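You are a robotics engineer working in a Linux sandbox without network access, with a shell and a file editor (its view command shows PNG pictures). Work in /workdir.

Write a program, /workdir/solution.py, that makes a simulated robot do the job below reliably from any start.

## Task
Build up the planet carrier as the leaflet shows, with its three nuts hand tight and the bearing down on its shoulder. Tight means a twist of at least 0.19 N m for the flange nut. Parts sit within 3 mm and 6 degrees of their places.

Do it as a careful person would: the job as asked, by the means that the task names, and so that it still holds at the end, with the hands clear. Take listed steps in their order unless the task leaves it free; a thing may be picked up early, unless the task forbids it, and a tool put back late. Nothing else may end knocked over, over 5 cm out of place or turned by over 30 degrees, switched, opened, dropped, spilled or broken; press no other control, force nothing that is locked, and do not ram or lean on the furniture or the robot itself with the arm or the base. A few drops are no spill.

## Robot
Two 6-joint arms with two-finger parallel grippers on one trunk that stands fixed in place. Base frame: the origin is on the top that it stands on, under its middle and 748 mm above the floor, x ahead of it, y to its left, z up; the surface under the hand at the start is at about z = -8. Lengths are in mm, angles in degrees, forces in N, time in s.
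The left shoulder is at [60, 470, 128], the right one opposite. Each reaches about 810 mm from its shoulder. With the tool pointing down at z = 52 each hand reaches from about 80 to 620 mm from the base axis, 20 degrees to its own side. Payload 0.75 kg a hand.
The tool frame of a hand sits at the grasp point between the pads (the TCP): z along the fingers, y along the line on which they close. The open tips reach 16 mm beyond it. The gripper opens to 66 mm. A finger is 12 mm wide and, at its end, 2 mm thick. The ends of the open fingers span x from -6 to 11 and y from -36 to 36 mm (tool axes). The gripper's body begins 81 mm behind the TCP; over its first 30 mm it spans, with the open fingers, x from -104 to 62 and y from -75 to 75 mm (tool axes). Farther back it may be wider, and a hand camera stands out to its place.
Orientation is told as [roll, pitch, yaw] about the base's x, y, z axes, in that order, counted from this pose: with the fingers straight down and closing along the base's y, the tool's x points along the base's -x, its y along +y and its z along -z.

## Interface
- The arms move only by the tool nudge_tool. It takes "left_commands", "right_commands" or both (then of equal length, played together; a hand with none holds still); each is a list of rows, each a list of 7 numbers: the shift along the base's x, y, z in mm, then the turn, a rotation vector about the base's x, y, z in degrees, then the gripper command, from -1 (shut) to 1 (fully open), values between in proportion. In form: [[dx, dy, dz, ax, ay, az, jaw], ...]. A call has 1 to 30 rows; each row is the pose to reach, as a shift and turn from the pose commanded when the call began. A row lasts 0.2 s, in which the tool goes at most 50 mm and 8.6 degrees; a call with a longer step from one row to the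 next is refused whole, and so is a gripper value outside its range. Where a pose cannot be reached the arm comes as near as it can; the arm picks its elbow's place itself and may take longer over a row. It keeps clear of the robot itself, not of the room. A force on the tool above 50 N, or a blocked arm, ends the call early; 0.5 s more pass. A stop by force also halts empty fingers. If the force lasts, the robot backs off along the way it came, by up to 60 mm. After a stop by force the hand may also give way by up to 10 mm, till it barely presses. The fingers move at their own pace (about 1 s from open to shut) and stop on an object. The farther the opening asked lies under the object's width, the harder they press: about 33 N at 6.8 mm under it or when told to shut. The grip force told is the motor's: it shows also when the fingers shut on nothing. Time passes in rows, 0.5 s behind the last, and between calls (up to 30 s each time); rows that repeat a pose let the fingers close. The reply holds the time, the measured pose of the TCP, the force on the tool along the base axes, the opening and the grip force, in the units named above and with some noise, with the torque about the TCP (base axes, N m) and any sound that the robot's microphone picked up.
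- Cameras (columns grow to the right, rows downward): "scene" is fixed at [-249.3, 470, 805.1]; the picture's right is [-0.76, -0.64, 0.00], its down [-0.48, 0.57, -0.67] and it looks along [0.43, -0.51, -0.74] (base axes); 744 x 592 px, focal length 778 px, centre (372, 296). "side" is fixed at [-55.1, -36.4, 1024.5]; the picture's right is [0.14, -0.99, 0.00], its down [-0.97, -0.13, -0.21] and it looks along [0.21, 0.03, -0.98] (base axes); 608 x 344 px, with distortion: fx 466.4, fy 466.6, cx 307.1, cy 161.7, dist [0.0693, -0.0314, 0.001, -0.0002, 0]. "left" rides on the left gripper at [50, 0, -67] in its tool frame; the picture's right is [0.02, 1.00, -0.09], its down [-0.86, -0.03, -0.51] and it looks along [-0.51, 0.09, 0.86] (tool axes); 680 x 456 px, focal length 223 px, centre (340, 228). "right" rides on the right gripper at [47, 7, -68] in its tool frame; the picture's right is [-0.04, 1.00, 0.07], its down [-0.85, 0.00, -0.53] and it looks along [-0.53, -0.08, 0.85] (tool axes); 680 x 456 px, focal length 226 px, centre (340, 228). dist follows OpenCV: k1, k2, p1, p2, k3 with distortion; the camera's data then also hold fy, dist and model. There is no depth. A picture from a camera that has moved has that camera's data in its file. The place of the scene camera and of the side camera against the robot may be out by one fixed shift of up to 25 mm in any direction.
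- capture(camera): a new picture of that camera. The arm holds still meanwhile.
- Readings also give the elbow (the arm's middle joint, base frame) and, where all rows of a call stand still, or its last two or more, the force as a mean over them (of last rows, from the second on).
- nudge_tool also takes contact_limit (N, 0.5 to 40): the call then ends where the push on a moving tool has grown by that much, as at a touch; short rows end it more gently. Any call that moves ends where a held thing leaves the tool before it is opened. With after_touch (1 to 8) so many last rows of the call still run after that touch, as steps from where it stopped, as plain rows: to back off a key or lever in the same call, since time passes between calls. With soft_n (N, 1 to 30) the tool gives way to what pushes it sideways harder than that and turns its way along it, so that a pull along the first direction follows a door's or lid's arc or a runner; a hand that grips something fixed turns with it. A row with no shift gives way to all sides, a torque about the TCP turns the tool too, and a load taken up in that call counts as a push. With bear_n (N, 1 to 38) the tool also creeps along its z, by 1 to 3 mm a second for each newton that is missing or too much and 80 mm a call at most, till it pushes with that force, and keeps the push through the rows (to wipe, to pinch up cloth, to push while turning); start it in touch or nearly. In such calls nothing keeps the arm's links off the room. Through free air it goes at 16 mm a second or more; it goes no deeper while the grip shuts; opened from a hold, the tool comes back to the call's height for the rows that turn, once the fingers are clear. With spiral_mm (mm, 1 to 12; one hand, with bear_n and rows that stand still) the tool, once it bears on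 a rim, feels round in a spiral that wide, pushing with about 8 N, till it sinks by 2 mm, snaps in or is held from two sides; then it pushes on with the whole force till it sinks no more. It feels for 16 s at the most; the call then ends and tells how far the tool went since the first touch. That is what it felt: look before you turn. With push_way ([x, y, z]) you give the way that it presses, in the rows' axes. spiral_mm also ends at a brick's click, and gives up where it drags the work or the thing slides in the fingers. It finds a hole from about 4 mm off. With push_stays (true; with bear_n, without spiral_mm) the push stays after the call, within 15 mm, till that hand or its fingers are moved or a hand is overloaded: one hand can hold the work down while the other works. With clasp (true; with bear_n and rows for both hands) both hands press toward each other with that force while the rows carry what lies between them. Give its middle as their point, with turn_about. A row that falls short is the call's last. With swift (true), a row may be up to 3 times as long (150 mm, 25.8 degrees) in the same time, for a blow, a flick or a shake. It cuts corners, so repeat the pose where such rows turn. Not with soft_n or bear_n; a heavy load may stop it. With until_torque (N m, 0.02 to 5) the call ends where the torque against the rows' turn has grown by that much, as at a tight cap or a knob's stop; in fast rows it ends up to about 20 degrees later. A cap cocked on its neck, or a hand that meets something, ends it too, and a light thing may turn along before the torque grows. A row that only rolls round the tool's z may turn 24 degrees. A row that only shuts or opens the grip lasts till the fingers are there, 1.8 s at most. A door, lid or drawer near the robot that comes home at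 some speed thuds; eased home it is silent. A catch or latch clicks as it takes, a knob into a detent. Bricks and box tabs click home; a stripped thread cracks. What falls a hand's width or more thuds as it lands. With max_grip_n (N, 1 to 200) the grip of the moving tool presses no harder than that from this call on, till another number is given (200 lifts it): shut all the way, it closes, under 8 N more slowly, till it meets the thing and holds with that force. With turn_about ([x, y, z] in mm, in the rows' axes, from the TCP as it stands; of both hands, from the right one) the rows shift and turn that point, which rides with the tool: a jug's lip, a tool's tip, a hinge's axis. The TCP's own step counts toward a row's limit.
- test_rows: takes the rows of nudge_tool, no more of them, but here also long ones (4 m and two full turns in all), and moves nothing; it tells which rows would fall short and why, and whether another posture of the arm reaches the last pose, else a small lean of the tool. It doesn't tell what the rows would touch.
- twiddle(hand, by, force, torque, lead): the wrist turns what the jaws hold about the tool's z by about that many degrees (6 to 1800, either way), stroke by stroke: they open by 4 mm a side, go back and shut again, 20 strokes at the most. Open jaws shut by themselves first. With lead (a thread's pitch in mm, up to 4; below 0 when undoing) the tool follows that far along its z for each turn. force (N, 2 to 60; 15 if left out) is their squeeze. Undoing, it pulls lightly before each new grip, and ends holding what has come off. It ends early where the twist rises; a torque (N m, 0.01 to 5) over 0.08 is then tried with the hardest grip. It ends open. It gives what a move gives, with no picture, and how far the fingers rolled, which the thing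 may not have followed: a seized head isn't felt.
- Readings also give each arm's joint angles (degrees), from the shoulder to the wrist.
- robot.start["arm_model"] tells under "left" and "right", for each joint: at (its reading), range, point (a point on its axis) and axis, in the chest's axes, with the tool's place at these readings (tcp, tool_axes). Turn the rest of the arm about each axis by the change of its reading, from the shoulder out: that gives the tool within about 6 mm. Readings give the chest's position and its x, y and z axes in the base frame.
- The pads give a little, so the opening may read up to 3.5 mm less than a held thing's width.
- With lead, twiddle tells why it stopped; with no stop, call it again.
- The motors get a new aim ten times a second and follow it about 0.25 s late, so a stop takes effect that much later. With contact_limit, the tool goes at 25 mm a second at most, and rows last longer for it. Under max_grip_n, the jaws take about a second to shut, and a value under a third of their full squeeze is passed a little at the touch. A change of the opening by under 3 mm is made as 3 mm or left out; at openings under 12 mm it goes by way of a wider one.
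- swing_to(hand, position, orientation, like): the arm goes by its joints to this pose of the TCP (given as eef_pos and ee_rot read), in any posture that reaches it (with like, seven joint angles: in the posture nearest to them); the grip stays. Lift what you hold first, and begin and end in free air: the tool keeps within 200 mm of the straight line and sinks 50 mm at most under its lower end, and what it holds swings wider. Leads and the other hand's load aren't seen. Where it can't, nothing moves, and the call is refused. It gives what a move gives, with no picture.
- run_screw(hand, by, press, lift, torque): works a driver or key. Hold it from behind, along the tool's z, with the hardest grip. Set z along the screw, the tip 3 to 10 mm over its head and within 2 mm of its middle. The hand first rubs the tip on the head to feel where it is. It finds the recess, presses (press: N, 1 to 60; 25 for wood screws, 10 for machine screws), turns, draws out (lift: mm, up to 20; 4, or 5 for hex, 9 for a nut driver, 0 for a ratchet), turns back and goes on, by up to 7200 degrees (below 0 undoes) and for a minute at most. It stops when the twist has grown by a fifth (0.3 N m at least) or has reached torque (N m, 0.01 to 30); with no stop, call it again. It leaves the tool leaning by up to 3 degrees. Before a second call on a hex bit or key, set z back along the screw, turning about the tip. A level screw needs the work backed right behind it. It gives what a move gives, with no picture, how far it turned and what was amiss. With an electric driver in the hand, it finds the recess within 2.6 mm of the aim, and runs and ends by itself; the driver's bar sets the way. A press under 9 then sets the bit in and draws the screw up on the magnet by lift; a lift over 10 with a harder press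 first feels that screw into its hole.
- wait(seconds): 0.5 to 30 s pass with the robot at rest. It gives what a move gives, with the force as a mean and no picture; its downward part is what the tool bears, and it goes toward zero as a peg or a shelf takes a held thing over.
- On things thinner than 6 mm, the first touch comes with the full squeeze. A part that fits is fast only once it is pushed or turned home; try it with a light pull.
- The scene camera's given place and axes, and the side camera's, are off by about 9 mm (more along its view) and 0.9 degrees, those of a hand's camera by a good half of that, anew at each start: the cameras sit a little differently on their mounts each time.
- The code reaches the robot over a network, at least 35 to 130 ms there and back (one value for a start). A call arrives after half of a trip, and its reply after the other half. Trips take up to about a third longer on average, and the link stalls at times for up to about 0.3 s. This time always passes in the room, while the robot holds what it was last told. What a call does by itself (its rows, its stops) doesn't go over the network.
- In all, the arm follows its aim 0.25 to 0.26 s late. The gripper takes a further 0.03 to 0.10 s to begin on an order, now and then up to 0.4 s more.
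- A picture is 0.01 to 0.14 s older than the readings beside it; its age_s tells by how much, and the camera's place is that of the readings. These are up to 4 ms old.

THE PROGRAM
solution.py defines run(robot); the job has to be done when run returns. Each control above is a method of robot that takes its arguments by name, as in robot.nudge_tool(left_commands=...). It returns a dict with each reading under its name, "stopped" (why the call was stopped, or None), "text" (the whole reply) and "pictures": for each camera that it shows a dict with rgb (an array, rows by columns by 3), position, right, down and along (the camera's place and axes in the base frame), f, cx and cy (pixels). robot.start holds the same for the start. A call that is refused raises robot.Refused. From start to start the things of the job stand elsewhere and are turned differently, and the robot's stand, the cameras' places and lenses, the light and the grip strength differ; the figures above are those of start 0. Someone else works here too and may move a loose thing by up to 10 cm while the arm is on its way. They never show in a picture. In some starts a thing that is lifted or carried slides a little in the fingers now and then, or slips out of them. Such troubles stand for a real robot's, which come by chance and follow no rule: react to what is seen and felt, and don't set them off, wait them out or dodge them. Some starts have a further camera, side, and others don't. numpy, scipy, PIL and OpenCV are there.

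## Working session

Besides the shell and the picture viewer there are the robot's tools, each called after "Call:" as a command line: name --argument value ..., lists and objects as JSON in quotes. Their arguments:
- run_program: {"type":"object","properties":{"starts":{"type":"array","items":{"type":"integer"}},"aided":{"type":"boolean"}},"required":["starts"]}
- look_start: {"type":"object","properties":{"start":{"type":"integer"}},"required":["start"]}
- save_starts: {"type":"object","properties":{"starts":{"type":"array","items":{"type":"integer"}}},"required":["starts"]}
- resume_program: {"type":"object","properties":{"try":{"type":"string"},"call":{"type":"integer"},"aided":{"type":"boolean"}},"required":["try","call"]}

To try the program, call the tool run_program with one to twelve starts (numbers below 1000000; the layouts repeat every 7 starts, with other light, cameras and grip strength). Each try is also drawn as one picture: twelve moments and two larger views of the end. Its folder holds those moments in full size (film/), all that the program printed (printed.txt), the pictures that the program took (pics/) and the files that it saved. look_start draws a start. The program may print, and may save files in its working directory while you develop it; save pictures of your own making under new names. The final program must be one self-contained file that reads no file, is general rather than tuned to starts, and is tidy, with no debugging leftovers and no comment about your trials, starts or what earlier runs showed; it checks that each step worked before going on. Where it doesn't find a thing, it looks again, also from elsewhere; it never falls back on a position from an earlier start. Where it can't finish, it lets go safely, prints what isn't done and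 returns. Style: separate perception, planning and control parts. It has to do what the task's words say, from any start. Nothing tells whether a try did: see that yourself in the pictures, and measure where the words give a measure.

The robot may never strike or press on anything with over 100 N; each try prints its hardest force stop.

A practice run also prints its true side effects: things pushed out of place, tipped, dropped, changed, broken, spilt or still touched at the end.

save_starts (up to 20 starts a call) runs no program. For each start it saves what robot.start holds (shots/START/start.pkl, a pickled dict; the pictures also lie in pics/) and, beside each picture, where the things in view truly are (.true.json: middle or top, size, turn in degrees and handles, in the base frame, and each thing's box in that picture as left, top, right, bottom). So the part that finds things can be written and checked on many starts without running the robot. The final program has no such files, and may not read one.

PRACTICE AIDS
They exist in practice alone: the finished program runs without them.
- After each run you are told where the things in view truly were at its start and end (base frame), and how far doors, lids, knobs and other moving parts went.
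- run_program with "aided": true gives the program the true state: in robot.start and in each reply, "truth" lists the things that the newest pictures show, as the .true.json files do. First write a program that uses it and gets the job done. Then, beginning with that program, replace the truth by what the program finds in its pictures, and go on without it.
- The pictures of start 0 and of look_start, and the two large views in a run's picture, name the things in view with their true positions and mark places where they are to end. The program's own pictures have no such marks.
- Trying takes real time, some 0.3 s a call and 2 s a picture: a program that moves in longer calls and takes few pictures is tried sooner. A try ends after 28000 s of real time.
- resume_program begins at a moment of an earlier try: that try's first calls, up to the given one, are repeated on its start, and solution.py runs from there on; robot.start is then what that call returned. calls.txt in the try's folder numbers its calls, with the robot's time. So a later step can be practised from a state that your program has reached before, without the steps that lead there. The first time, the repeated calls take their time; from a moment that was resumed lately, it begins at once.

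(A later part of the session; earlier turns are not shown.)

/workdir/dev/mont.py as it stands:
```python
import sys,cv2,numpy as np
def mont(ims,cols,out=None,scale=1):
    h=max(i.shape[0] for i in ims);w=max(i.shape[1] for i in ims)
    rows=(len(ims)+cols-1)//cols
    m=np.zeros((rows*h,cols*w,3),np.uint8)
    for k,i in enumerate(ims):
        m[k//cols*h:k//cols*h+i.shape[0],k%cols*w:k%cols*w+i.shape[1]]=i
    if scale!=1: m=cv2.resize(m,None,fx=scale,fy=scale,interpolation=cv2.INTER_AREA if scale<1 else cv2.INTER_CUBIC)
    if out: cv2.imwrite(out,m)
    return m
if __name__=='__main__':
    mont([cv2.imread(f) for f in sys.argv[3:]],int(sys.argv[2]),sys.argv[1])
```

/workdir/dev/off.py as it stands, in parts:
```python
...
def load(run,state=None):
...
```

```bash
cd /workdir && cat src/70_job.py; cat dev/dev.py dev/job.py dev/drop.py; cat dev/build.sh
```

```text
# ==================================================================================================
# The job: looking about
# ==================================================================================================

class Lookout:
    """Moves the hands' cameras about to learn, and to keep up with, where everything is."""

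    def __init__(self, hands):
        self.hands, self.scene, self.planner = hands, hands.scene, hands.planner

    def get_bearings(self):
        """Calibrates both arms on the carrier and finds the kit."""
        scene, overview = self.scene, []
        scene.reset()
        self.hands.draw_back()
        views = [self._find_carrier()]
        for chain in scene.chains:
            self._calibrate(chain, views)
            overview += self._survey(chain, self._own_half(chain))
        for shape, count in KIT.items():
            scene.parts += scene.detect(shape, overview, count)
        scene.adjust(views + overview, (2, 1.5, 1, 1))
        dev_bearings(self, views, overview)  #dev

    def _find_carrier(self):
        places = [(200, 0), (130, 60), (270, 80), (200, 200)]
        for (x, y), chain in itertools.product(places, self.scene.chains):
            pose = self.planner.viewpoint(chain, np.array([x, y * np.sign(chain.shoulder[1])]), 175.0)
            if self.planner.is_safe(chain, pose):
                view = self.hands.travel(chain, pose).look()
                if self.scene.discover_carrier(view):
                    return view
        raise Failure("the carrier is not to be seen")

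    def _calibrate(self, chain, views):
        known = len(views)
        for count, pose in enumerate(self.planner.calibration_poses(chain)):
            if count:
                self.hands.arm.glide(pose)
            else:
                self.hands.travel(chain, pose)
            view = self.hands.arm.look()
            if self.scene.register(view):
                views.append(view)
                self.scene.adjust(views, (1.5,))
        self.scene.adjust(views, (3, 2, 1.5, 1))
        P('calibrated', count + 1, len(views) - known, max(map(self.scene.misfit, views)), np.abs(chain.errors / chain.ERROR_SPREAD).max())  #dev
        if len(views) < known + 5 or max(map(self.scene.misfit, views)) > 1.5:
            raise Failure("the views of the carrier don't agree")

    @staticmethod
    def _own_half(chain):
        return np.multiply([(270, 110), (170, 110), (50, 120), (50, 230), (160, 230), (260, 230),
                            (260, 350), (250, 440), (170, 350), (80, 320)],
                           (1, np.sign(chain.shoulder[1])))

    def _nearest_first(self, place):
        return sorted(self.scene.chains, key=lambda chain: apart(chain.shoulder, place))

    def _survey(self, chain, targets, turn=0, lowest=140):
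        return [self.hands.travel(chain, pose, WIDE_OPEN).look()
                for pose in self.planner.survey_poses(chain, targets, turn, lowest)]

    def look_at(self, place, chain=None):
        """Close views of a place from three sides."""
        chain = chain or self._nearest_first(place)[0]
        around = place[:2] + three(62.0, azimuth(place - chain.shoulder) / DEG + 60)
        return self._survey(chain, around, lowest=110)

    def take_stock(self, place, chain=None):
        """Measures the parts around a place anew, and forgets those that are gone."""
        scene, views = self.scene, self.look_at(place, chain)
        for part in scene.refresh(views):
            P('gone', part.shape.name, part.pose.p)  #dev
            if part is scene.carrier:
                part.pose = self._search(part.shape, part.pose.p).pose
            else:
                scene.parts.remove(part)
        return views

    def find_missing(self):
        for shape in self.scene.missing():
            self.scene.parts.append(self._search(shape, self.scene.lost_at))

    def _search(self, shape, lost_at):
        for place in self._likely_places(shape, lost_at):
            views = self.look_at(place)
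            found = self.scene.scan(shape, views, self.scene.tiles([place], 85), SURELY_SEEN)
            if found:
                P('FOUND', self.hands.arm.robot.n, shape.name, found[0].middle, round(found[0].pose.tilt / DEG)); dev_found(self, found[0], views)  #dev
                return found[0]
        raise Stuck("a %s is nowhere to be seen" % shape.name)

    def _likely_places(self, shape, lost_at):
        """Where a part went missing, and then what wider and wider looks suggest."""
        scene, rounds = self.scene, []
        if lost_at is not None:
            yield np.r_[lost_at[:2], scene.table]
            rounds.append((self._nearest_first(lost_at)[0], ring(75, 0, 6, lost_at[:2])[0], 0))
        chains = self._nearest_first(scene.carrier.pose.p if lost_at is None else lost_at)
        for turn, chain in itertools.product((0, 50), chains):
            rounds.append((chain, np.vstack([[(100, 0), (280, 0)], self._own_half(chain)]), turn))
        for chain, targets, turn in rounds:
            views = self._survey(chain, targets, turn)
            for part in scene.scan(shape, views, scene.tiles(targets, 130), SEEN)[:3]:
                yield part.middle


# ==================================================================================================
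# The job: mounting
# ==================================================================================================

GRIP_HOLDS = 12.0  # N along the fingers that a part takes without sliding
HOLDS_DOWN = 17.0  # N under which the carrier does not turn along with a nut
FIRM_PUSH = 35.0
THREAD_PITCH = 1.3
SNUG, TIGHT, WELL_TIGHT = 0.12, 0.205, 0.29  # N m


class Fitter:
    """Mounts one part of the leaflet on its seat."""

    def __init__(self, lookout, fitting, place):
        self.lookout, self.hands = lookout, lookout.hands
        self.scene, self.planner = lookout.scene, lookout.planner
        self.fitting, self.place, self.shape = fitting, place, fitting.shape

    @property
    def arm(self):
        return self.hands.arm

    @property
    def seated(self):
        return self.scene.seated(self.fitting, self.place)

    def mount(self, again):
        if not (again and self._recover()):
            move = self._prepare()
            self.hands.take(move)
            self._insert(move.release)
        if self.shape is NUT:
            self._screw_down()
        if not self.arm.asked_opening:
            self.hands.let_go()
            self.arm.rise((self.shape.height - self.shape.pinch[2]) * self.scene.scale + 22)
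        self._press_home()
        self.scene.note_mounted(self.fitting, self.place)

    def _recover(self):
        """Looks how things stand after a failure; True if the part is on its seat all the same."""
        if self.arm is None:
            return False
        trouble_at = self.arm.tool.p
        self.hands.get_free()
        self.lookout.take_stock(trouble_at)
        if self.shape not in self.scene.missing() or apart(self.scene.lost_at, self.seated.pose.p) > 90:
            return False
        views = self.lookout.look_at(self.seated.pose.p)
        found = self.scene.on_seat(self.fitting, self.place, views, SURELY_SEEN)
        if found:
            self._stand_over(found[0])
        return bool(found)

    def _stand_over(self, part):
        chain, tool = self.planner.plan_reach(part)
        self.hands.travel(chain, tool.shifted(UP * (part.height + 15)), opening_for(part.width))

    def _prepare(self):
        """Rights and shifts parts as far as needed; returns the move that brings one to the seat.

        The cover hides the carrier from the hand that brings it, so that hand measures it first.
        """
        measured = self.shape is not COVER
        for _ in range(9):
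            self.lookout.find_missing()
            move, mounts = self._next_move()
            if mounts and measured:
                return move
            if mounts:
                self.lookout.take_stock(self.seated.pose.p, move.chain)
                measured = True
                continue
            P('HELP', move.width, move.opening, told_angles(move.part.pose @ move.grip), told_angles(move.release)); print(self.arm.robot.n, 'help', move.part.shape.name, round(move.part.pose.tilt / DEG))  #dev
            self.hands.take(move)
            self.hands.put_down(move.release)
        raise Failure("a %s does not come to stand" % self.shape.name)

    def _next_move(self):
        """The move to make, with parts that have gone astray first, and whether it mounts one."""
        for parts in (self.scene.astray(), self.scene.loose(self.shape)):
            move = self.planner.plan_mounting(parts, self.seated)
            if move:
                return move, True
            for part in parts:
                move = self.planner.plan_rescue(part, self.seated)
                if move:
                    return move, False
        raise Stuck("no hand can bring a %s to its seat" % self.shape.name)

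    def _watch_carrier(self, view, hidden_by, trust):
        """Measures the carrier anew, unless the cover is over it."""
        scene = self.scene
        if self.shape is not COVER and scene.follow(scene.carrier, view, [hidden_by], trust) is None:
            raise Failure("the carrier has moved")

    def _insert(self, release):
        """Brings the held part over its seat and pushes it on as far as the grip allows."""
        hands, arm = self.hands, self.arm
        way = (self.fitting.entry - self.fitting.seat) * self.scene.scale

        def over_entry(height, aside=(0, 0)):
            return holding(hands.load, self.seated.pose.shifted((*aside, way + height)), release)

        def look(trust):
            view = hands.check_load()
            self._watch_carrier(view, hands.load.at(view.tool @ hands.load.pose), trust)

        hands.travel(arm.chain, over_entry(HOVER))
        for aside in [(0, 0), (0, 0)] + three(1.3, 0):
            look(1.0)
            arm.descend(over_entry(12.0), hands.load.pose.p, 2.0)
            look(0.5)
            foot = hands.load.pose.p
            arm.tare()
            if arm.descend(over_entry(2.0, aside), foot, 0.6):
                arm.tare()
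                P('above', arm.robot.n, arm.miss(over_entry(0), foot), (arm.q / DEG).round())  #dev
                arm.descend(over_entry(-3.0, aside), foot, 3.0)
            left = arm.miss(over_entry(-way), foot)[2]
            P('entered', arm.miss(over_entry(0), foot), arm.lift - arm.unloaded)  #dev
            left -= arm.press(foot, left + 1.0, 5.0 if self.shape is NUT else GRIP_HOLDS)
            arm.relax()
            P('pressed', round(left, 1))  #dev
            view = arm.look()
            self._watch_carrier(view, hands.load.at(view.tool @ hands.load.pose), 0.5)
            if self.scene.on_seat(self.fitting, self.place, [view], SEEN):
                hands.load = None
                return
            P('RETRY'); print(arm.robot.n, 'retry', self.shape.name)  #dev
            arm.rise(way - left + 25)
        raise Failure("the %s does not go on" % self.shape.name)

    def _inspect(self):
        """The part on the seat, and how far it stands proud."""
        view = self.arm.look()
        self._watch_carrier(view, self.seated, 1.0)
        found = self.scene.on_seat(self.fitting, self.place, [view], SEEN)
        if found is None:
            raise Failure("the %s is not on its seat" % self.shape.name)
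        return found

    def _press_home(self):
        """Presses on the part with the fingertips if it stands proud; on the bearing in any case."""
        opening, face = self.fitting.face
        part, proud = self._inspect()
        if proud < (3.0 if self.shape is NUT else 1.8) and self.shape is not BEARING:
            return
        if self.arm.tool.tilt < 175 * DEG:
            self._stand_over(part)
            part, proud = self._inspect()
        arm = self.arm
        for _ in range(3):
            P('TAMP', proud); print('tamp', part.shape.name, round(proud, 1))  #dev
            touch = pinching(part.point(UP * face) + 5 * UP, arm.tool.yaw + np.pi)
            arm.set_opening(opening * part.scale)
            arm.tare()
            if arm.descend(touch.shifted(UP * 3), PAD, 0.6):
                arm.tare()
            arm.press(PAD, proud + 9, FIRM_PUSH)
            P('tamped', arm.miss(touch, PAD))  #dev
            arm.relax()
            arm.rise(part.height - face * part.scale + proud + 20)
            arm.set_opening(opening_for(part.width))
            part, proud = self._inspect()
            if proud < 2.5:
                return
        raise Failure("the %s does not go home" % self.shape.name)

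    def _screw_down(self):
        """Runs the nut down its stud, stroke by stroke, and tightens it."""
        arm, scale = self.arm, self.scene.scale
        proud = self._regrip(PAD_ON_AXIS) if arm.asked_opening else 10.0
        clockwise = -int(np.sign(arm.chain.jacobian(arm.q, arm.tool.p)[5, 5]))
        first, last = self.planner.roll_range(arm.chain, arm.q, 30 * scale)[::clockwise]
        P('range', first / DEG, last / DEG)  #dev
        idle = []
        for _ in range(45):
            stroke = last - arm.aim[5]
            arm.roll(stroke, (22 if proud > 2.5 else 8) * DEG,
                     THREAD_PITCH * scale * abs(stroke) / (2 * np.pi), until_torque=SNUG)
            snug = bool(arm.stopped)
            P('stroke', arm.robot.n, round(arm.q[5] / DEG), arm.lift, arm.twist, arm.opening)  #dev
            around = arm.tool
            arm.set_opening(35.5 * scale)
            arm.descend(around.shifted(UP * arm.miss(around, PAD)[2]), PAD_ON_AXIS, 2.0)
            flats = ((arm.q[5] - first) * clockwise + 3 * DEG) // NUT.period
            if snug:
                flats = min(flats, 1) * ((last - arm.q[5]) * clockwise < 40 * DEG)
            if flats:
                arm.roll(-clockwise * flats * NUT.period, 22 * DEG)
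                idle.append(abs(arm.twist))
            proud = self._regrip(PAD if snug else PAD_ON_AXIS)
            if snug and self._tighten(clockwise, np.median(idle or [0.06])):
                return
        raise Failure("a nut does not get tight")

    def _regrip(self, pad):
        """Takes the nut on its stud by its flats; returns how far it still stands proud."""
        arm = self.arm
        for _ in range(4):
            nut, proud = self._inspect()
            yaw = arm.tool.yaw + np.pi + wrap(nut.pose.yaw - arm.tool.yaw, NUT.period)
            goals = [pinching(nut.point(NUT.pinch + 0.5 * UP), yaw + flats * NUT.period, 0.0, pad)
                     for flats in (0, 1, -1)]
            goal = next((goal for goal in goals if arm.chain.solve(goal, arm.q) is not None), goals[0])
            arm.descend(goal, pad, 0.9)
            arm.tare()
            arm.set_opening(0.0)
            P('regrip', arm.miss(goal, pad), goal.step_to(arm.tool)[3:] / DEG, arm.opening)  #dev
            if self.hands.holds(nut.width):
                return proud
            arm.set_opening(opening_for(nut.width))
            arm.rise(6.0)
        raise Failure("the fingers don't get hold of a nut")

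    def _tighten(self, clockwise, idle):
        """Turns the nut on in small steps, leaning on it so that the carrier stays put."""
        arm = self.arm
        arm.press(PAD, 4.0, HOLDS_DOWN)
        on_flats, twist = arm.opening, 0.0
        for _ in range(10):
            arm.roll(clockwise * 2.5 * DEG, 3 * DEG, rest=2)
            twist = max(twist, arm.twist - idle)
            P(' tighten', round(arm.q[5] / DEG, 1), arm.tool.p.round(1), arm.lift, arm.twist, idle, arm.opening)  #dev
            if twist > WELL_TIGHT or arm.opening > on_flats + 0.9:
                break
        arm.relax()
        print('twist', round(twist, 2))  #dev
        return twist > TIGHT


def persist(step, attempts):
    """Tries a step again and again; it is told whether it has failed before."""
    for attempt in range(attempts):
        try:
            return step(attempt > 0)
        except Failure as failure:
            P('FAILURE', LOG and len(LOG) - 1, failure); print(len(LOG) - 1, str(failure)[:70])  #dev
            trouble = failure
    raise Stuck(trouble)


def run(robot):
    arms = [Arm(robot, hand) for hand in HANDS]
    scene = Scene(arm.chain for arm in arms)
    hands = Hands(arms, scene, Planner(scene))
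    lookout = Lookout(hands)
    try:
        persist(lambda again: lookout.get_bearings(), 3)
        for fitting in LEAFLET:
            for place in fitting.places:
                persist(Fitter(lookout, fitting, place).mount, 12)
        print("The carrier is built up.")
    except Stuck as reason:
        left = ", ".join("%d x %s" % (n, shape.name) for shape, n in scene.to_mount.items() if n)
        print("Stopped, because %s. Not mounted: %s." % (reason, left))
    try:
        persist(lambda again: (hands.get_free(), hands.park()), 4)
    except Stuck as reason:
        print("The hand could not be taken clear, because %s." % reason)


# ---- dev harness ----
import pickle, time, os, sys, traceback
np.set_printoptions(precision=2,suppress=True,linewidth=220)
LOG=[];NPIC=[0]
def P(*a): print(*a,file=open("dbg.txt","a"))
class Spy:
    def __init__(s,r):
        s._r=r; s.start=r.start; s.Refused=r.Refused; s.n=0; s.truth=None; LOG.append(('start',None,s._strip(r.start)))
    def _strip(s,r):
        d={k:v for k,v in r.items() if k!='pictures'}
        d['pictures']={c:{k:v for k,v in p.items() if k!='rgb'} for c,p in (r.get('pictures') or {}).items()}
        return d
    def __getattr__(s,name):
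        def f(**k):
            r=getattr(s._r,name)(**k); s.n+=1; LOG.append((name,k,s._strip(r))); s.last=r if 'time_s' in r else getattr(s,'__dict__').get('last')
            if r.get('truth'): s.truth=r['truth']
            return r
        return f
_vi=View.__init__
def _vinit(s,picture,*a):
    _vi(s,picture,*a); s.rgb=np.asarray(picture['rgb']); s.n=len(LOG)-1
View.__init__=_vinit
def draw(view,parts,name,k=2):
    im=cv2.resize(np.ascontiguousarray(view.rgb[...,::-1]),None,fx=k,fy=k,interpolation=cv2.INTER_CUBIC)
    for p in parts:
        pts,_=view.edges_of(p,parts)
        if len(pts):
            for u in (view.project(pts)+.5)*k-.5: cv2.circle(im,tuple(int(v) for v in np.round(u*8)),8,(0,255,0),-1,cv2.LINE_AA,3)
    os.makedirs('ov',exist_ok=True); cv2.imwrite(f'ov/{view.n:04d}_{name}.jpg',im)
def errs(ch): return ch.errors/np.repeat([DEG,DEG,1,DEG,1,1,DEG],3)
job_run=run
def run(robot):
    spy=Spy(robot)
    try: main(spy)
    except Exception: P(traceback.format_exc()); print(traceback.format_exc()[-90:])
    finally: pickle.dump(LOG,open('log.pkl','wb'))
def savestate(J):
    S=J.scene
    pickle.dump(([(a.chain.errors,a.chain.told_mount.R,a.chain.told_mount.p,a.aim) for a in J.arms],S.table,S.scale,[(p.shape.name,p.pose.R,p.pose.p) for p in S.parts],J.arms[0].robot.start['arm_model']),open('state.pkl','wb'))
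def dev_bearings(J,W,V):
    S=J.scene; savestate(J.hands)
    for p in S.parts: P('found',p.shape.name,p.pose.p,round(agreement(p,[v for v in V+W if v.faces(p)],S.parts),2))
    P('scale',S.scale,'table',S.table,'n',len(W),len(V),'call',len(LOG)-1)
    for a in J.hands.arms: P('errs',errs(a.chain))
    P('misfit',np.array([S.misfit(w) for w in W]))
    if len(S.parts)<15: print('only',len(S.parts))
SCANS=[];MOUNTED=[]
def dev_found(J,part,views):
    for v in views[:1]: draw(v,[part]+J.scene.parts,'found')
    T=[e for e in (J.hands.arm.robot.truth or []) if e['name'].split()[-1]==part.shape.name]
    if T:
        e=min(T,key=lambda e:np.linalg.norm(np.subtract(e['centre'],part.middle)))
        P('  truth',np.subtract(e['centre'],part.middle).round(1),e.get('tilt'))
_scan=Scene.scan
def scan(s,shape,views,tiles,least):
    t=time.process_time(); r=_scan(s,shape,views,tiles,least)
    SCANS.append((shape.name,[v.n for v in views],tiles,least,[(p.shape.name,p.pose.R,p.pose.p) for p in s.parts],list(MOUNTED),[(p.pose.R,p.pose.p) for p in r]))
    pickle.dump(SCANS,open('scans.pkl','wb')); P('  scan',len(SCANS)-1,'took',round(time.process_time()-t),len(tiles),len(views)); return r
Scene.scan=scan
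_nm=Scene.note_mounted
def nm(s,f,place): _nm(s,f,place); MOUNTED.append((LEAFLET.index(f),place)); P('MOUNTED',f.shape.name,len(LOG)-1)
Scene.note_mounted=nm
def main(robot):
    job_run(robot); P('DONE',time.process_time())
# dev only: lets parts go in mid-carry, to exercise the recovery
DROP=dict(on=False,rng=None)
_ins=Fitter._insert
def ins(s,release):
    if DROP['rng'] is None: DROP['rng']=np.random.default_rng(int(abs(s.scene.scale)*1e7)%100000)
    DROP['on']=not getattr(s,'dropped',False) and DROP['rng'].random()<0.55
    s.dropped=True
    try: return _ins(s,release)
    finally: DROP['on']=False
Fitter._insert=ins
_fol=Arm.follow
def fol(s,path):
    if not DROP['on']: return _fol(s,path)
    DROP['on']=False
    k=int(DROP['rng'].integers(min(5,len(path)-2),len(path)-1)); path=(path+path[-1:]*3)[:k+3]
    if len(path)>28: _fol(s,path[:-20]); k-=len(path)-20; path=path[-20:]
    inner=s.robot.nudge_tool
    class R:
        Refused=s.robot.Refused
        @staticmethod
        def nudge_tool(**o):
            for row in o[s.hand+'_commands'][k:]: row[6]=min(1,2*(s.opening+18)/66-1)
            return inner(**o)
    keep,s.robot=s.robot,R
    try: s._send(path)
    finally: s.robot=keep
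    P('DROP',len(LOG)-1,s.chain.tool(path[k]).p)
    raise Failure('dev drop')
Arm.follow=fol
#!/bin/bash
# build.sh            -> release build (no #dev lines) ; build.sh dev/dev.py dev/job.py -> dev build
cd /workdir
cat src/*.py | grep -v '#dev$' > dev/lib.py
if [ $# = 0 ]; then cp dev/lib.py solution.py; else cat src/*.py "$@" > solution.py; fi
python3 -B dev/names.py
```

```bash
cd /workdir && cat dev/off.py; cat tmp/t16.py; cat tmp/t24.py; cat dev/ed.py; ls runs | tail -20
```

```text
"""offline helpers: load(run) -> L, chains, scene, mk(i) view of call i"""
import sys,pickle,time; sys.path.insert(0,'/workdir/dev')
from lib import *
from mont import mont
np.set_printoptions(precision=2,suppress=True,linewidth=220)
SH={s.name:s for s in list(KIT)+[CARRIER]}
import glob,json
def load(run,state=None):
    L=pickle.load(open(f'/workdir/runs/{run}/log.pkl','rb')); st=L[0][2]
    A,table,scale,parts,model=pickle.load(open(f'/workdir/runs/{state or run}/state.pkl','rb'))[:5]
    ch={h:Chain(model[h],st['chest position']) for h in HANDS}; S=Scene(ch.values())
    for h,a in zip(HANDS,A): ch[h].errors=a[0]; ch[h].told_mount=Pose(a[1],a[2])
    S.table,S.scale=table,scale; S.parts=[Part(SH[n],Pose(R,p),scale) for n,R,p in parts]
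    files=sorted((f for f in glob.glob(f'/workdir/runs/{run}/pics/*.png') if not f.split('/')[-1].startswith('000_')),key=lambda f:int(f.split('/')[-1].split('_')[0]))
    def qof(i,h):
        rd=next(d for _,_,d in L[i::-1] if 'left_eef_pos' in d)
        return ch[h].joints_of(read_tool(rd,h),np.radians(rd[h+'_joint angles'])[MOVING_JOINTS]),rd
    def mk(i):
        h=L[i][1]['camera']; q,rd=qof(i,h)
        pic=dict(L[i][2]['pictures'][h])
        if 'rgb' not in pic: pic['rgb']=cv2.imread(files[mk.all.index(i)])[...,::-1]
        v=View(pic,ch[h],q,rd[h+'_opening']); v.rgb=np.asarray(pic['rgb']); v.n=i; v.hand=h
        return v
    mk.q=qof; mk.all=[i for i,l in enumerate(L) if l[0]=='capture' and l[1]['camera'] in HANDS]
    return L,ch,S,mk
def draw(view,parts,k=2,others=None,crop=None):
    im=cv2.resize(np.ascontiguousarray(view.rgb[...,::-1]),None,fx=k,fy=k,interpolation=cv2.INTER_CUBIC)
    for p in parts:
        pts,_=view.edges_of(p,parts if others is None else others)
        if len(pts):
            for u in (view.project(pts)+.5)*k-.5: cv2.circle(im,tuple(int(v) for v in np.round(u*8)),8,(0,255,0),-1,cv2.LINE_AA,3)
    if crop is not None:
        c,w=crop; u=(view.project(np.array(c))+.5)*k
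        im=cv2.getRectSubPix(im,(w,w),(float(int(u[0]))+.5,float(int(u[1]))+.5))
    return im
def moves(L,ch,h,aim,qof):
    """per nudge of hand h: i, aim, q, tau (Nm)"""
    c=ch[h]; T=c.told_tool(aim); out=[]; e=c.errors
    for i,(n,k,d) in enumerate(L):
        if n=='nudge_tool' and h+'_commands' in k:
            r=np.array(k[h+'_commands'][-1]); T=T.stepped(np.r_[r[:3],r[3:6]*DEG]); q=qof(i,h)[0]
            c.errors=e*0; a=c.solve(T,q); J=c.jacobian(q,c.tool(q).p); c.errors=e
            tau=-J.T@np.r_[np.array(d[h+'_ft_force'])/1000,d[h+'_torque']]
            out.append((i,a,q,tau,J))
    return out

NAMES={'planet carrier':CARRIER,'carrier cover':COVER,'blue-sealed bearing':BEARING,'planet gear':GEAR,'flanged bush':BUSH,'flange nut':NUT,'planet pin':PIN}
def shot(k):
    st=pickle.load(open(f'/workdir/shots/{k}/start.pkl','rb')); T={}
    for f in glob.glob(f'/workdir/shots/{k}/pics/*.true.json'):
        d=json.load(open(f))
        for e in d.get('things',d): T[tuple(e['centre'])]=e
    ch={h:Chain(st['arm_model'][h],st['chest position']) for h in HANDS}
    for h in HANDS: ch[h].told_mount=read_tool(st,h).inverse()@read_camera(st['pictures'][h])
    S=Scene(ch.values()); c=[e for e in T.values() if e['name']=='planet carrier'][0]
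    S.scale=c['size'][0]/132.7; S.table=c['foot_top_z'][0]
    for n,sh in NAMES.items():
        S.parts+=[Part(sh,Pose.upright((*e['centre'][:2],S.table),(e['yaw']+90)*DEG),S.scale) for e in T.values() if e['name'].split()[-1]==n.split()[-1]]
    return st,ch,S,T

def scans(run):
    L,ch,S,mk=load(run); SC=pickle.load(open(f'/workdir/runs/{run}/scans.pkl','rb'))
    def setup(j):
        name,ids,tiles,least,parts,mounted,res=SC[j]
        S.parts=[Part(SH[n],Pose(R,p),S.scale) for n,R,p in parts]
        for fi,pl in mounted: S.note_mounted(LEAFLET[fi],pl)
        T={}
        for i in ids:
            for e in L[i][2].get('truth') or []:
                if e['name'].split()[-1]==name: T[tuple(e['centre'])]=e
        return SH[name],[mk(i) for i in ids],np.array(tiles),least,list(T.values()),[Part(SH[name],Pose(*r),S.scale) for r in res]
    return L,ch,S,mk,SC,setup
import sys; sys.path.insert(0,'dev')
from off import *
run=sys.argv[1]; L=pickle.load(open(f'runs/{run}/log.pkl','rb'))
for i in range(int(sys.argv[2]),int(sys.argv[3])):
    n,k,d=L[i]
    if n=='capture': print(i,n); continue
    h=k.get('hand') or ('left' if 'left_commands' in k else 'right')
    print(i,n[:5],h[0],len(k.get(h+'_commands',[])),d['time_s'],d[h+'_eef_pos'],d[h+'_ee_rot'],d[h+'_ft_force'],d[h+'_torque'][2],d[h+'_opening'],d.get('sound') or '',(d['stopped'] or '')[:60])
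import sys; sys.path.insert(0,'dev')
from off import *
import lib
TR=[]
_l=lib.likeliest
def lk(trials,least): TR[:]=sorted(trials,key=lambda t:-t[1]); return _l(trials,least)
lib.likeliest=lk
for run in sys.argv[2:]:
    L,ch,S,mk,SC,setup=scans(run)
    for j in range(min(len(SC),int(sys.argv[1]))):
        if len(SC[j][1])>6: continue
        sh,V,tiles,least,T,res=setup(j); t=time.process_time(); S.scan(sh,V,tiles,least)
        known=[p.middle for p in S.parts if p.shape is sh]+[S.seated(LEAFLET[fi],pl).middle for fi,pl in SC[j][5] if LEAFLET[fi].shape is sh]
        T=[e for e in T if all(apart(k,e['centre'])>12 for k in known) and np.abs(tiles-e['centre'])[:,:2].max(1).min()<32]
        tr=[(p,s) for p,s in TR if T and apart(p.middle,T[0]['centre'])<10 and min(abs(p.pose.tilt/DEG-T[0]['tilt']),abs(180-p.pose.tilt/DEG-T[0]['tilt']) if max(sh.rests.values())==90 else 99)<15]; fa=[(p,s) for p,s in TR if (p,s) not in tr]
        fmt=lambda l:'-' if not l else '%.2f %s t%d n%s'%(l[0][1],l[0][0].middle.round().astype(int).tolist(),round(l[0][0].pose.tilt/DEG),[len(v.edges_of(l[0][0],S.parts)[0]) for v in V])
        print(run[4:],j,sh.name,(T[0]['centre'],T[0]['tilt']) if T else '', 'TRUE' if T else '',fmt(tr) if T else '','| F',fmt(fa),'%.0fs'%(time.process_time()-t),flush=True)
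class F:
    def __init__(s,n):
        import glob
        s.p=glob.glob(f'/workdir/src/{n}*.py')[0] if not n.endswith('.py') else '/workdir/'+n; s.s=open(s.p).read()
    def __call__(s,a,b):
        assert a in s.s,('MISSING',a)
        s.s=s.s.replace(a,b); open(s.p,'w').write(s.s)
    def between(s,a,b,new):
        i=s.s.index(a); j=s.s.index(b,i+1); s.s=s.s[:i]+new+s.s[j:]; open(s.p,'w').write(s.s)
014_start3
015_start0
016_start0
016_start3
017_start1
017_start2
017_start5
017_start6
018_start1
018_start2
018_start5
018_start6
019_start10
019_start11
019_start13
019_start15
019_start19
019_start7
019_start8
019_start9
```

```bash
cd /workdir && tail -40 runs/019_start15/dbg.txt | cut -c1-220
```

```text
scan pin [([203.0, -504.0, 17.0], 67, -177, 0.29), ([193.0, -447.0, 8.0], 97, -178, 0.28), ([202.0, -511.0, 23.0], 17, -148, 0.28), ([193.0, -440.0, 8.0], 96, 177, 0.27)]
  scan 22 took 2 4 3
scan pin [([111.0, -538.0, 4.0], 97, -47, 0.44), ([112.0, -538.0, 4.0], 97, -42, 0.42), ([108.0, -542.0, 4.0], 95, -52, 0.42), ([112.0, -538.0, 4.0], 85, 135, 0.41)]
  scan 23 took 18 32 6
scan pin [([127.0, -523.0, 4.0], 83, 139, 0.33), ([139.0, -510.0, 4.0], 83, 137, 0.32), ([127.0, -523.0, 4.0], 97, -45, 0.32), ([127.0, -522.0, 4.0], 96, -48, 0.31)]
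  scan 24 took 3 6 3
scan pin [([155.0, -444.0, -0.0], 87, 179, 0.27), ([155.0, -443.0, -3.0], 97, -9, 0.26), ([128.0, -403.0, 4.0], 93, -135, 0.24), ([155.0, -449.0, -0.0], 87, -178, 0.23)]
  scan 25 took 0 7 3
scan pin [([109.0, -541.0, 4.0], 94, -35, 0.37), ([111.0, -539.0, 4.0], 94, -45, 0.33), ([110.0, -540.0, 5.0], 89, 137, 0.29), ([111.0, -541.0, 6.0], 86, 149, 0.29)]
  scan 26 took 1 7 3
scan pin [([83.0, 21.0, 28.0], 0, -66, 0.75), ([84.0, 21.0, 29.0], 0, -72, 0.74), ([84.0, 20.0, 30.0], 0, -76, 0.73), ([194.0, -523.0, 27.0], 40, 135, 0.71)]
  scan 27 took 46 77 12
scan pin [([55.0, -89.0, 18.0], 19, 81, 0.7), ([57.0, -87.0, 21.0], 17, 123, 0.69), ([53.0, -84.0, 27.0], 13, 81, 0.68), ([58.0, -86.0, 20.0], 14, 141, 0.65)]
  scan 28 took 7 7 3
FOUND 423 pin [ 54.78 -89.07  18.05] 19
  truth [ 22.2 116.1  -1.1] 0
HELP 15.064253908290251 29.06425390829025 [-16.942137416397983, 15.338984123091626, -45.01692983275027] [0.0, 24.000000000000004, 80.0]
TAKE 426 right pin [ 53.75 -95.56  -1.1 ] [ -6. -70. 139.  10. 122.  57.]
follow pin [0. 0. 0.] 0.0 0.0 0.0
FAILURE 427 the pin has moved
refresh carrier [-3.04 -2.74 -0.03] 3 0.51
refresh cover [-5.65 -3.86 -0.18] 3 0.73
refresh nut [-5.1  -1.78  0.  ] 2 0.85
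refresh nut [-4.83 -2.55 -0.01] 3 0.59
refresh bearing [-6.5  -1.93 -0.05] 2 0.85
HELP 15.064253908290251 29.06425390829025 [-9.706790461535338, 15.782424517366238, -73.0352102442102] [0.0, 32.0, 40.0]
TAKE 439 right pin [ 53.75 -95.56  -1.1 ] [ 82.  13.  90.  15.  75. 131.]
follow pin [0.5  2.58 0.01] -2.3 0.69 0.69
follow pin [ 7.27 -4.36 -0.03] 16.0 0.53 0.53
FAILURE 460 the pin has moved
FAILURE 460 the arm has no way there
FAILURE 460 the arm has no way there
FAILURE 460 the arm has no way there
FAILURE 460 the arm has no way there
FAILURE 460 the arm has no way there
FAILURE 460 the arm has no way there
FAILURE 460 the arm has no way there
FAILURE 460 the arm has no way there
FAILURE 460 the arm has no way there
DONE 432.073558346
```

```bash
cd /workdir && python3 -B tmp/t16.py 019_start15 416 461 | cut -c1-200; cat runs/019_start15/printed.txt | tail -20 | cut -c1-300
```

```text
416 capture
417 nudge r 8 841.1 [40.1, -437.3, 199.0] [-4.0, 13.9, -59.6] [-0.5, -0.6, 1.0] -0.06 66.0  
418 nudge l 14 844.5 [135.2, -27.4, 97.3] [-2.7, 12.7, -83.2] [-1.6, 8.2, -0.3] 0.05 66.0  
419 capture
420 nudge l 9 847.1 [89.8, 67.9, 96.6] [-1.3, 14.1, -38.8] [1.3, -5.4, -0.9] -0.03 66.0  
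421 capture
422 nudge l 10 850.0 [33.0, -22.4, 220.0] [-1.6, 13.9, -46.9] [-0.1, 8.4, -2.9] -0.01 66.0  
423 capture
424 nudge l 15 865.3 [182.8, 282.3, 198.3] [-2.4, 0.1, -56.5] [0.7, -2.1, 1.6] 0.0 66.0  
425 nudge r 2 866.4 [40.3, -437.7, 199.0] [-4.1, 13.9, -59.6] [-1.8, 0.8, 1.2] -0.03 66.0  
426 nudge r 16 867.8 [40.1, -437.8, 198.6] [-4.2, 14.0, -59.7] [-0.6, 0.4, 1.8] 0.01 29.1  
427 capture
428 nudge r 2 869.1 [41.4, -437.5, 227.4] [-4.5, 14.1, -59.9] [-0.5, -0.6, -3.0] 0.02 29.1  
429 nudge r 14 870.4 [40.9, -437.4, 228.0] [-4.8, 14.3, -59.9] [-1.6, 0.6, -3.7] -0.05 66.0  
430 nudge r 13 871.2 [40.9, -438.5, 228.0] [-4.8, 14.1, -58.9] [-0.8, 1.2, -3.4] -0.06 66.0  
431 capture
432 nudge r 17 873.0 [41.4, -437.2, 236.9] [-4.7, 13.8, -59.0] [-0.9, -0.3, -3.0] 0.03 66.0  
433 nudge r 17 873.9 [41.4, -437.0, 237.0] [-4.7, 13.9, -59.1] [-1.4, 0.1, -3.6] 0.02 66.0  
434 capture
435 nudge r 12 877.4 [86.8, -384.6, 235.1] [-7.0, 11.8, 19.8] [-0.1, -0.9, -1.8] -0.04 66.0  
436 nudge r 12 880.4 [120.5, -318.3, 180.1] [-4.7, 13.9, 87.0] [0.1, 1.4, 3.0] 0.03 66.0  
437 capture
438 nudge r 2 887.0 [120.4, -318.4, 180.0] [-4.7, 13.9, 87.0] [0.7, 1.9, 1.7] 0.03 66.0  
439 nudge r 21 891.8 [67.2, -39.5, 145.0] [-8.9, 11.9, -53.5] [0.6, 0.8, 1.8] -0.02 29.1  
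440 capture
441 nudge r 5 893.5 [59.8, -110.4, 131.7] [-13.5, 4.9, -64.8] [0.8, 4.1, 0.4] 0.05 29.1  
442 nudge r 3 894.8 [62.7, -115.6, 122.2] [-10.9, 7.4, -70.3] [2.4, 3.8, -0.9] 0.06 29.1  
443 nudge r 2 895.8 [64.8, -107.6, 116.9] [-9.1, 10.3, -73.6] [1.1, 5.2, 0.3] 0.07 29.1  
444 nudge r 2 896.8 [64.2, -102.9, 113.4] [-8.8, 11.8, -75.5] [0.2, 2.8, 0.8] 0.03 29.1  
445 nudge r 2 897.8 [64.7, -100.8, 109.7] [-8.2, 12.7, -75.7] [0.9, 0.6, 1.2] 0.0 29.1  
446 nudge r 2 898.8 [63.9, -99.2, 104.9] [-7.9, 13.0, -75.7] [0.9, 1.1, 2.0] 0.07 29.1  
447 nudge r 2 899.8 [64.1, -99.8, 99.7] [-8.0, 12.6, -75.9] [0.4, 1.2, 1.3] 0.03 29.1  
448 nudge r 2 900.8 [64.4, -99.4, 92.5] [-7.9, 12.5, -76.2] [0.7, 0.9, 1.8] -0.03 29.1  
449 nudge r 2 902.0 [63.9, -99.7, 85.8] [-7.7, 12.3, -75.7] [1.1, 0.9, 2.1] 0.0 29.1  
450 nudge r 2 903.0 [64.1, -99.3, 81.0] [-7.6, 12.5, -75.6] [0.8, 0.8, 1.2] 0.03 29.1  
451 nudge r 2 904.0 [64.3, -100.2, 73.5] [-7.6, 12.0, -75.4] [1.6, 0.9, 1.8] -0.08 29.1  
452 nudge r 2 905.0 [64.4, -99.6, 69.3] [-7.6, 12.0, -75.4] [0.8, 0.0, 2.0] -0.02 29.1  
453 nudge r 2 906.0 [64.3, -99.6, 66.6] [-7.6, 12.0, -75.5] [1.0, 1.3, 1.6] -0.05 29.1  
454 nudge r 2 907.0 [63.4, -100.2, 63.4] [-7.8, 12.0, -75.1] [-0.2, 0.7, 1.4] -0.02 29.1  
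455 nudge r 2 908.0 [63.5, -99.8, 61.4] [-7.8, 12.0, -75.0] [-0.2, 0.6, 1.7] 0.0 29.1  
456 nudge r 2 909.0 [63.5, -99.3, 60.2] [-7.8, 12.0, -75.0] [-0.8, 1.2, 2.7] -0.01 29.1  
457 nudge r 2 910.0 [62.2, -99.8, 58.8] [-8.3, 12.5, -74.9] [-0.2, 0.8, 1.5] 0.02 29.1  
458 nudge r 2 911.1 [62.8, -99.6, 56.9] [-8.0, 12.7, -75.0] [0.8, 1.0, 1.2] 0.04 29.1  
459 nudge r 2 912.1 [62.9, -100.7, 54.9] [-8.2, 12.2, -75.6] [0.0, 0.1, 1.6] 0.05 29.1  
460 capture
143 the pin has moved
180 help pin 28
191 the pin has moved
315 help pin 92
326 the pin has moved
423 help pin 19
427 the pin has moved
437 help pin 19
460 the pin has moved
460 the arm has no way there
460 the arm has no way there
460 the arm has no way there
460 the arm has no way there
460 the arm has no way there
Stopped, because the arm has no way there. Not mounted: 1 x cover, 1 x bearing, 3 x gear, 3 x bush, 3 x nut, 3 x pin.
460 the arm has no way there
460 the arm has no way there
460 the arm has no way there
460 the arm has no way there
The hand could not be taken clear, because the arm has no way there.
```

```bash
cd /workdir && python3 -B - <<'E'
import pickle
L=pickle.load(open('runs/019_start15/log.pkl','rb'))
for i in (413,415,417,426,429,433,435):
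    n,k,d=L[i]; print(i,n,d.get('stopped'), [l for l in d['text'].split('\n') if not any(l.startswith(p) for p in ('left_','right_','chest','time_s','truth'))][:4], d.get('right_joint angles'))
print(L[426][2].keys())
# collect all kinds of extra text lines in all runs
import glob,re,collections
C=collections.Counter()
for f in glob.glob('runs/01[6-9]_*/log.pkl'):
    L=pickle.load(open(f,'rb'))
    for n,k,d in L[1:]:
        for l in d['text'].split('\n'):
            if not any(l.startswith(p) for p in ('left_','right_','chest','time_s','truth')): C[(n,re.sub(r'[-\d.]+','#',l)[:260])]+=1
for k,v in C.most_common(40): print(v,k)
E
```

```text
413 nudge_tool None ["right hand out of reach, approached as far as the arm can: row 2 (row 2: the arm can't take that pose from this posture; short by 24.0 mm and 3.0 degrees)", "right joints allow a turn about the tool's z of: [70.0, 0.0]"] [25.8, -72.0, 0.0, 139.4, 13.4, 119.6, 86.7]
415 nudge_tool None ["right hand out of reach, approached as far as the arm can: row 2 (row 2: the arm can't take that pose from this posture; short by 18.0 mm and 6.0 degrees)", "right joints allow a turn about the tool's z of: [70.0, -10.0]"] [33.6, -72.0, 0.0, 139.4, 14.2, 118.2, 94.5]
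417 nudge_tool None ["right hand out of reach, approached as far as the arm can: row 2 (row 2: the arm would meet the robot's body; short by 4.0 mm and 1.0 degrees)", "right joints allow a turn about the tool's z of: [80.0, 0.0]"] [-5.0, -70.6, 0.0, 139.4, 10.6, 122.2, 58.8]
426 nudge_tool None ["right hand out of reach, approached as far as the arm can: row 1 (row 1: the arm would meet the robot's body; short by 23.0 mm and 7.0 degrees)", "right joints allow a turn about the tool's z of: [20.0, -10.0]"] [-6.4, -70.5, 0.0, 139.5, 10.2, 122.4, 57.3]
429 nudge_tool None ['right hand out of reach, approached as far as the arm can: row 1 (row 1: joint 5 at its end (1 is at the shoulder); short by 14.0 mm and 7.0 degrees)', "right joints allow a turn about the tool's z of: [110.0, -240.0]"] [-4.6, -67.3, 0.0, 133.3, 11.0, 125.8, 60.2]
433 nudge_tool None ['right hand out of reach, approached as far as the arm can: row 1 (row 1: joint 5 at its end (1 is at the shoulder); short by 14.0 mm and 7.0 degrees)', "right joints allow a turn about the tool's z of: [110.0, -240.0]"] [1.3, -66.5, 0.0, 131.2, 12.0, 125.8, 65.9]
435 nudge_tool None ["right joints allow a turn about the tool's z of: [130.0, -220.0]"] [64.9, -43.2, 0.0, 125.2, 3.6, 111.4, 45.2]
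dict_keys(['stopped', 'text', 'time_s', 'left_eef_pos', 'left_ee_rot', 'left_ft_force', 'left_torque', 'left_opening', 'left_grasp_force', 'left_joint angles', 'left_elbow', 'right_eef_pos', 'right_ee_rot', 'right_ft_force', 'right_torque', 'right_opening', 'right_grasp_force', 'right_joint angles', 'right_elbow', 'right hand out of reach, approached as far as the arm can', "right joints allow a turn about the tool's z of", 'chest position', 'chest axes', 'truth', 'pictures'])
5265 ('nudge_tool', "left joints allow a turn about the tool's z of: [#, #]")
3058 ('nudge_tool', "right joints allow a turn about the tool's z of: [#, #]")
2618 ('capture', 'taken')
14 ('nudge_tool', 'stopped in row # (right hand): the torque grew by the amount asked; the commanded pose is now the measured one')
6 ('nudge_tool', "right hand out of reach, approached as far as the arm can: row # (row #: the arm would meet the robot's body; short by # mm and # degrees)")
5 ('nudge_tool', 'right hand out of reach, approached as far as the arm can: row # (row #: joint # at its end (# is at the shoulder); short by # mm and # degrees)')
4 ('nudge_tool', "right hand out of reach, approached as far as the arm can: row # (row #: the arm can't take that pose from this posture; short by # mm and # degrees)")
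3 ('nudge_tool', 'stopped in row # (left hand): the held thing left the tool; the commanded pose is now the measured one')
3 ('nudge_tool', 'heard: thud')
2 ('nudge_tool', 'stopped in row # (right hand): the held thing left the tool; the commanded pose is now the measured one')
1 ('nudge_tool', "left hand out of reach, approached as far as the arm can: row # (row #: the arm would meet the robot's body; short by # mm and # degrees)")
```

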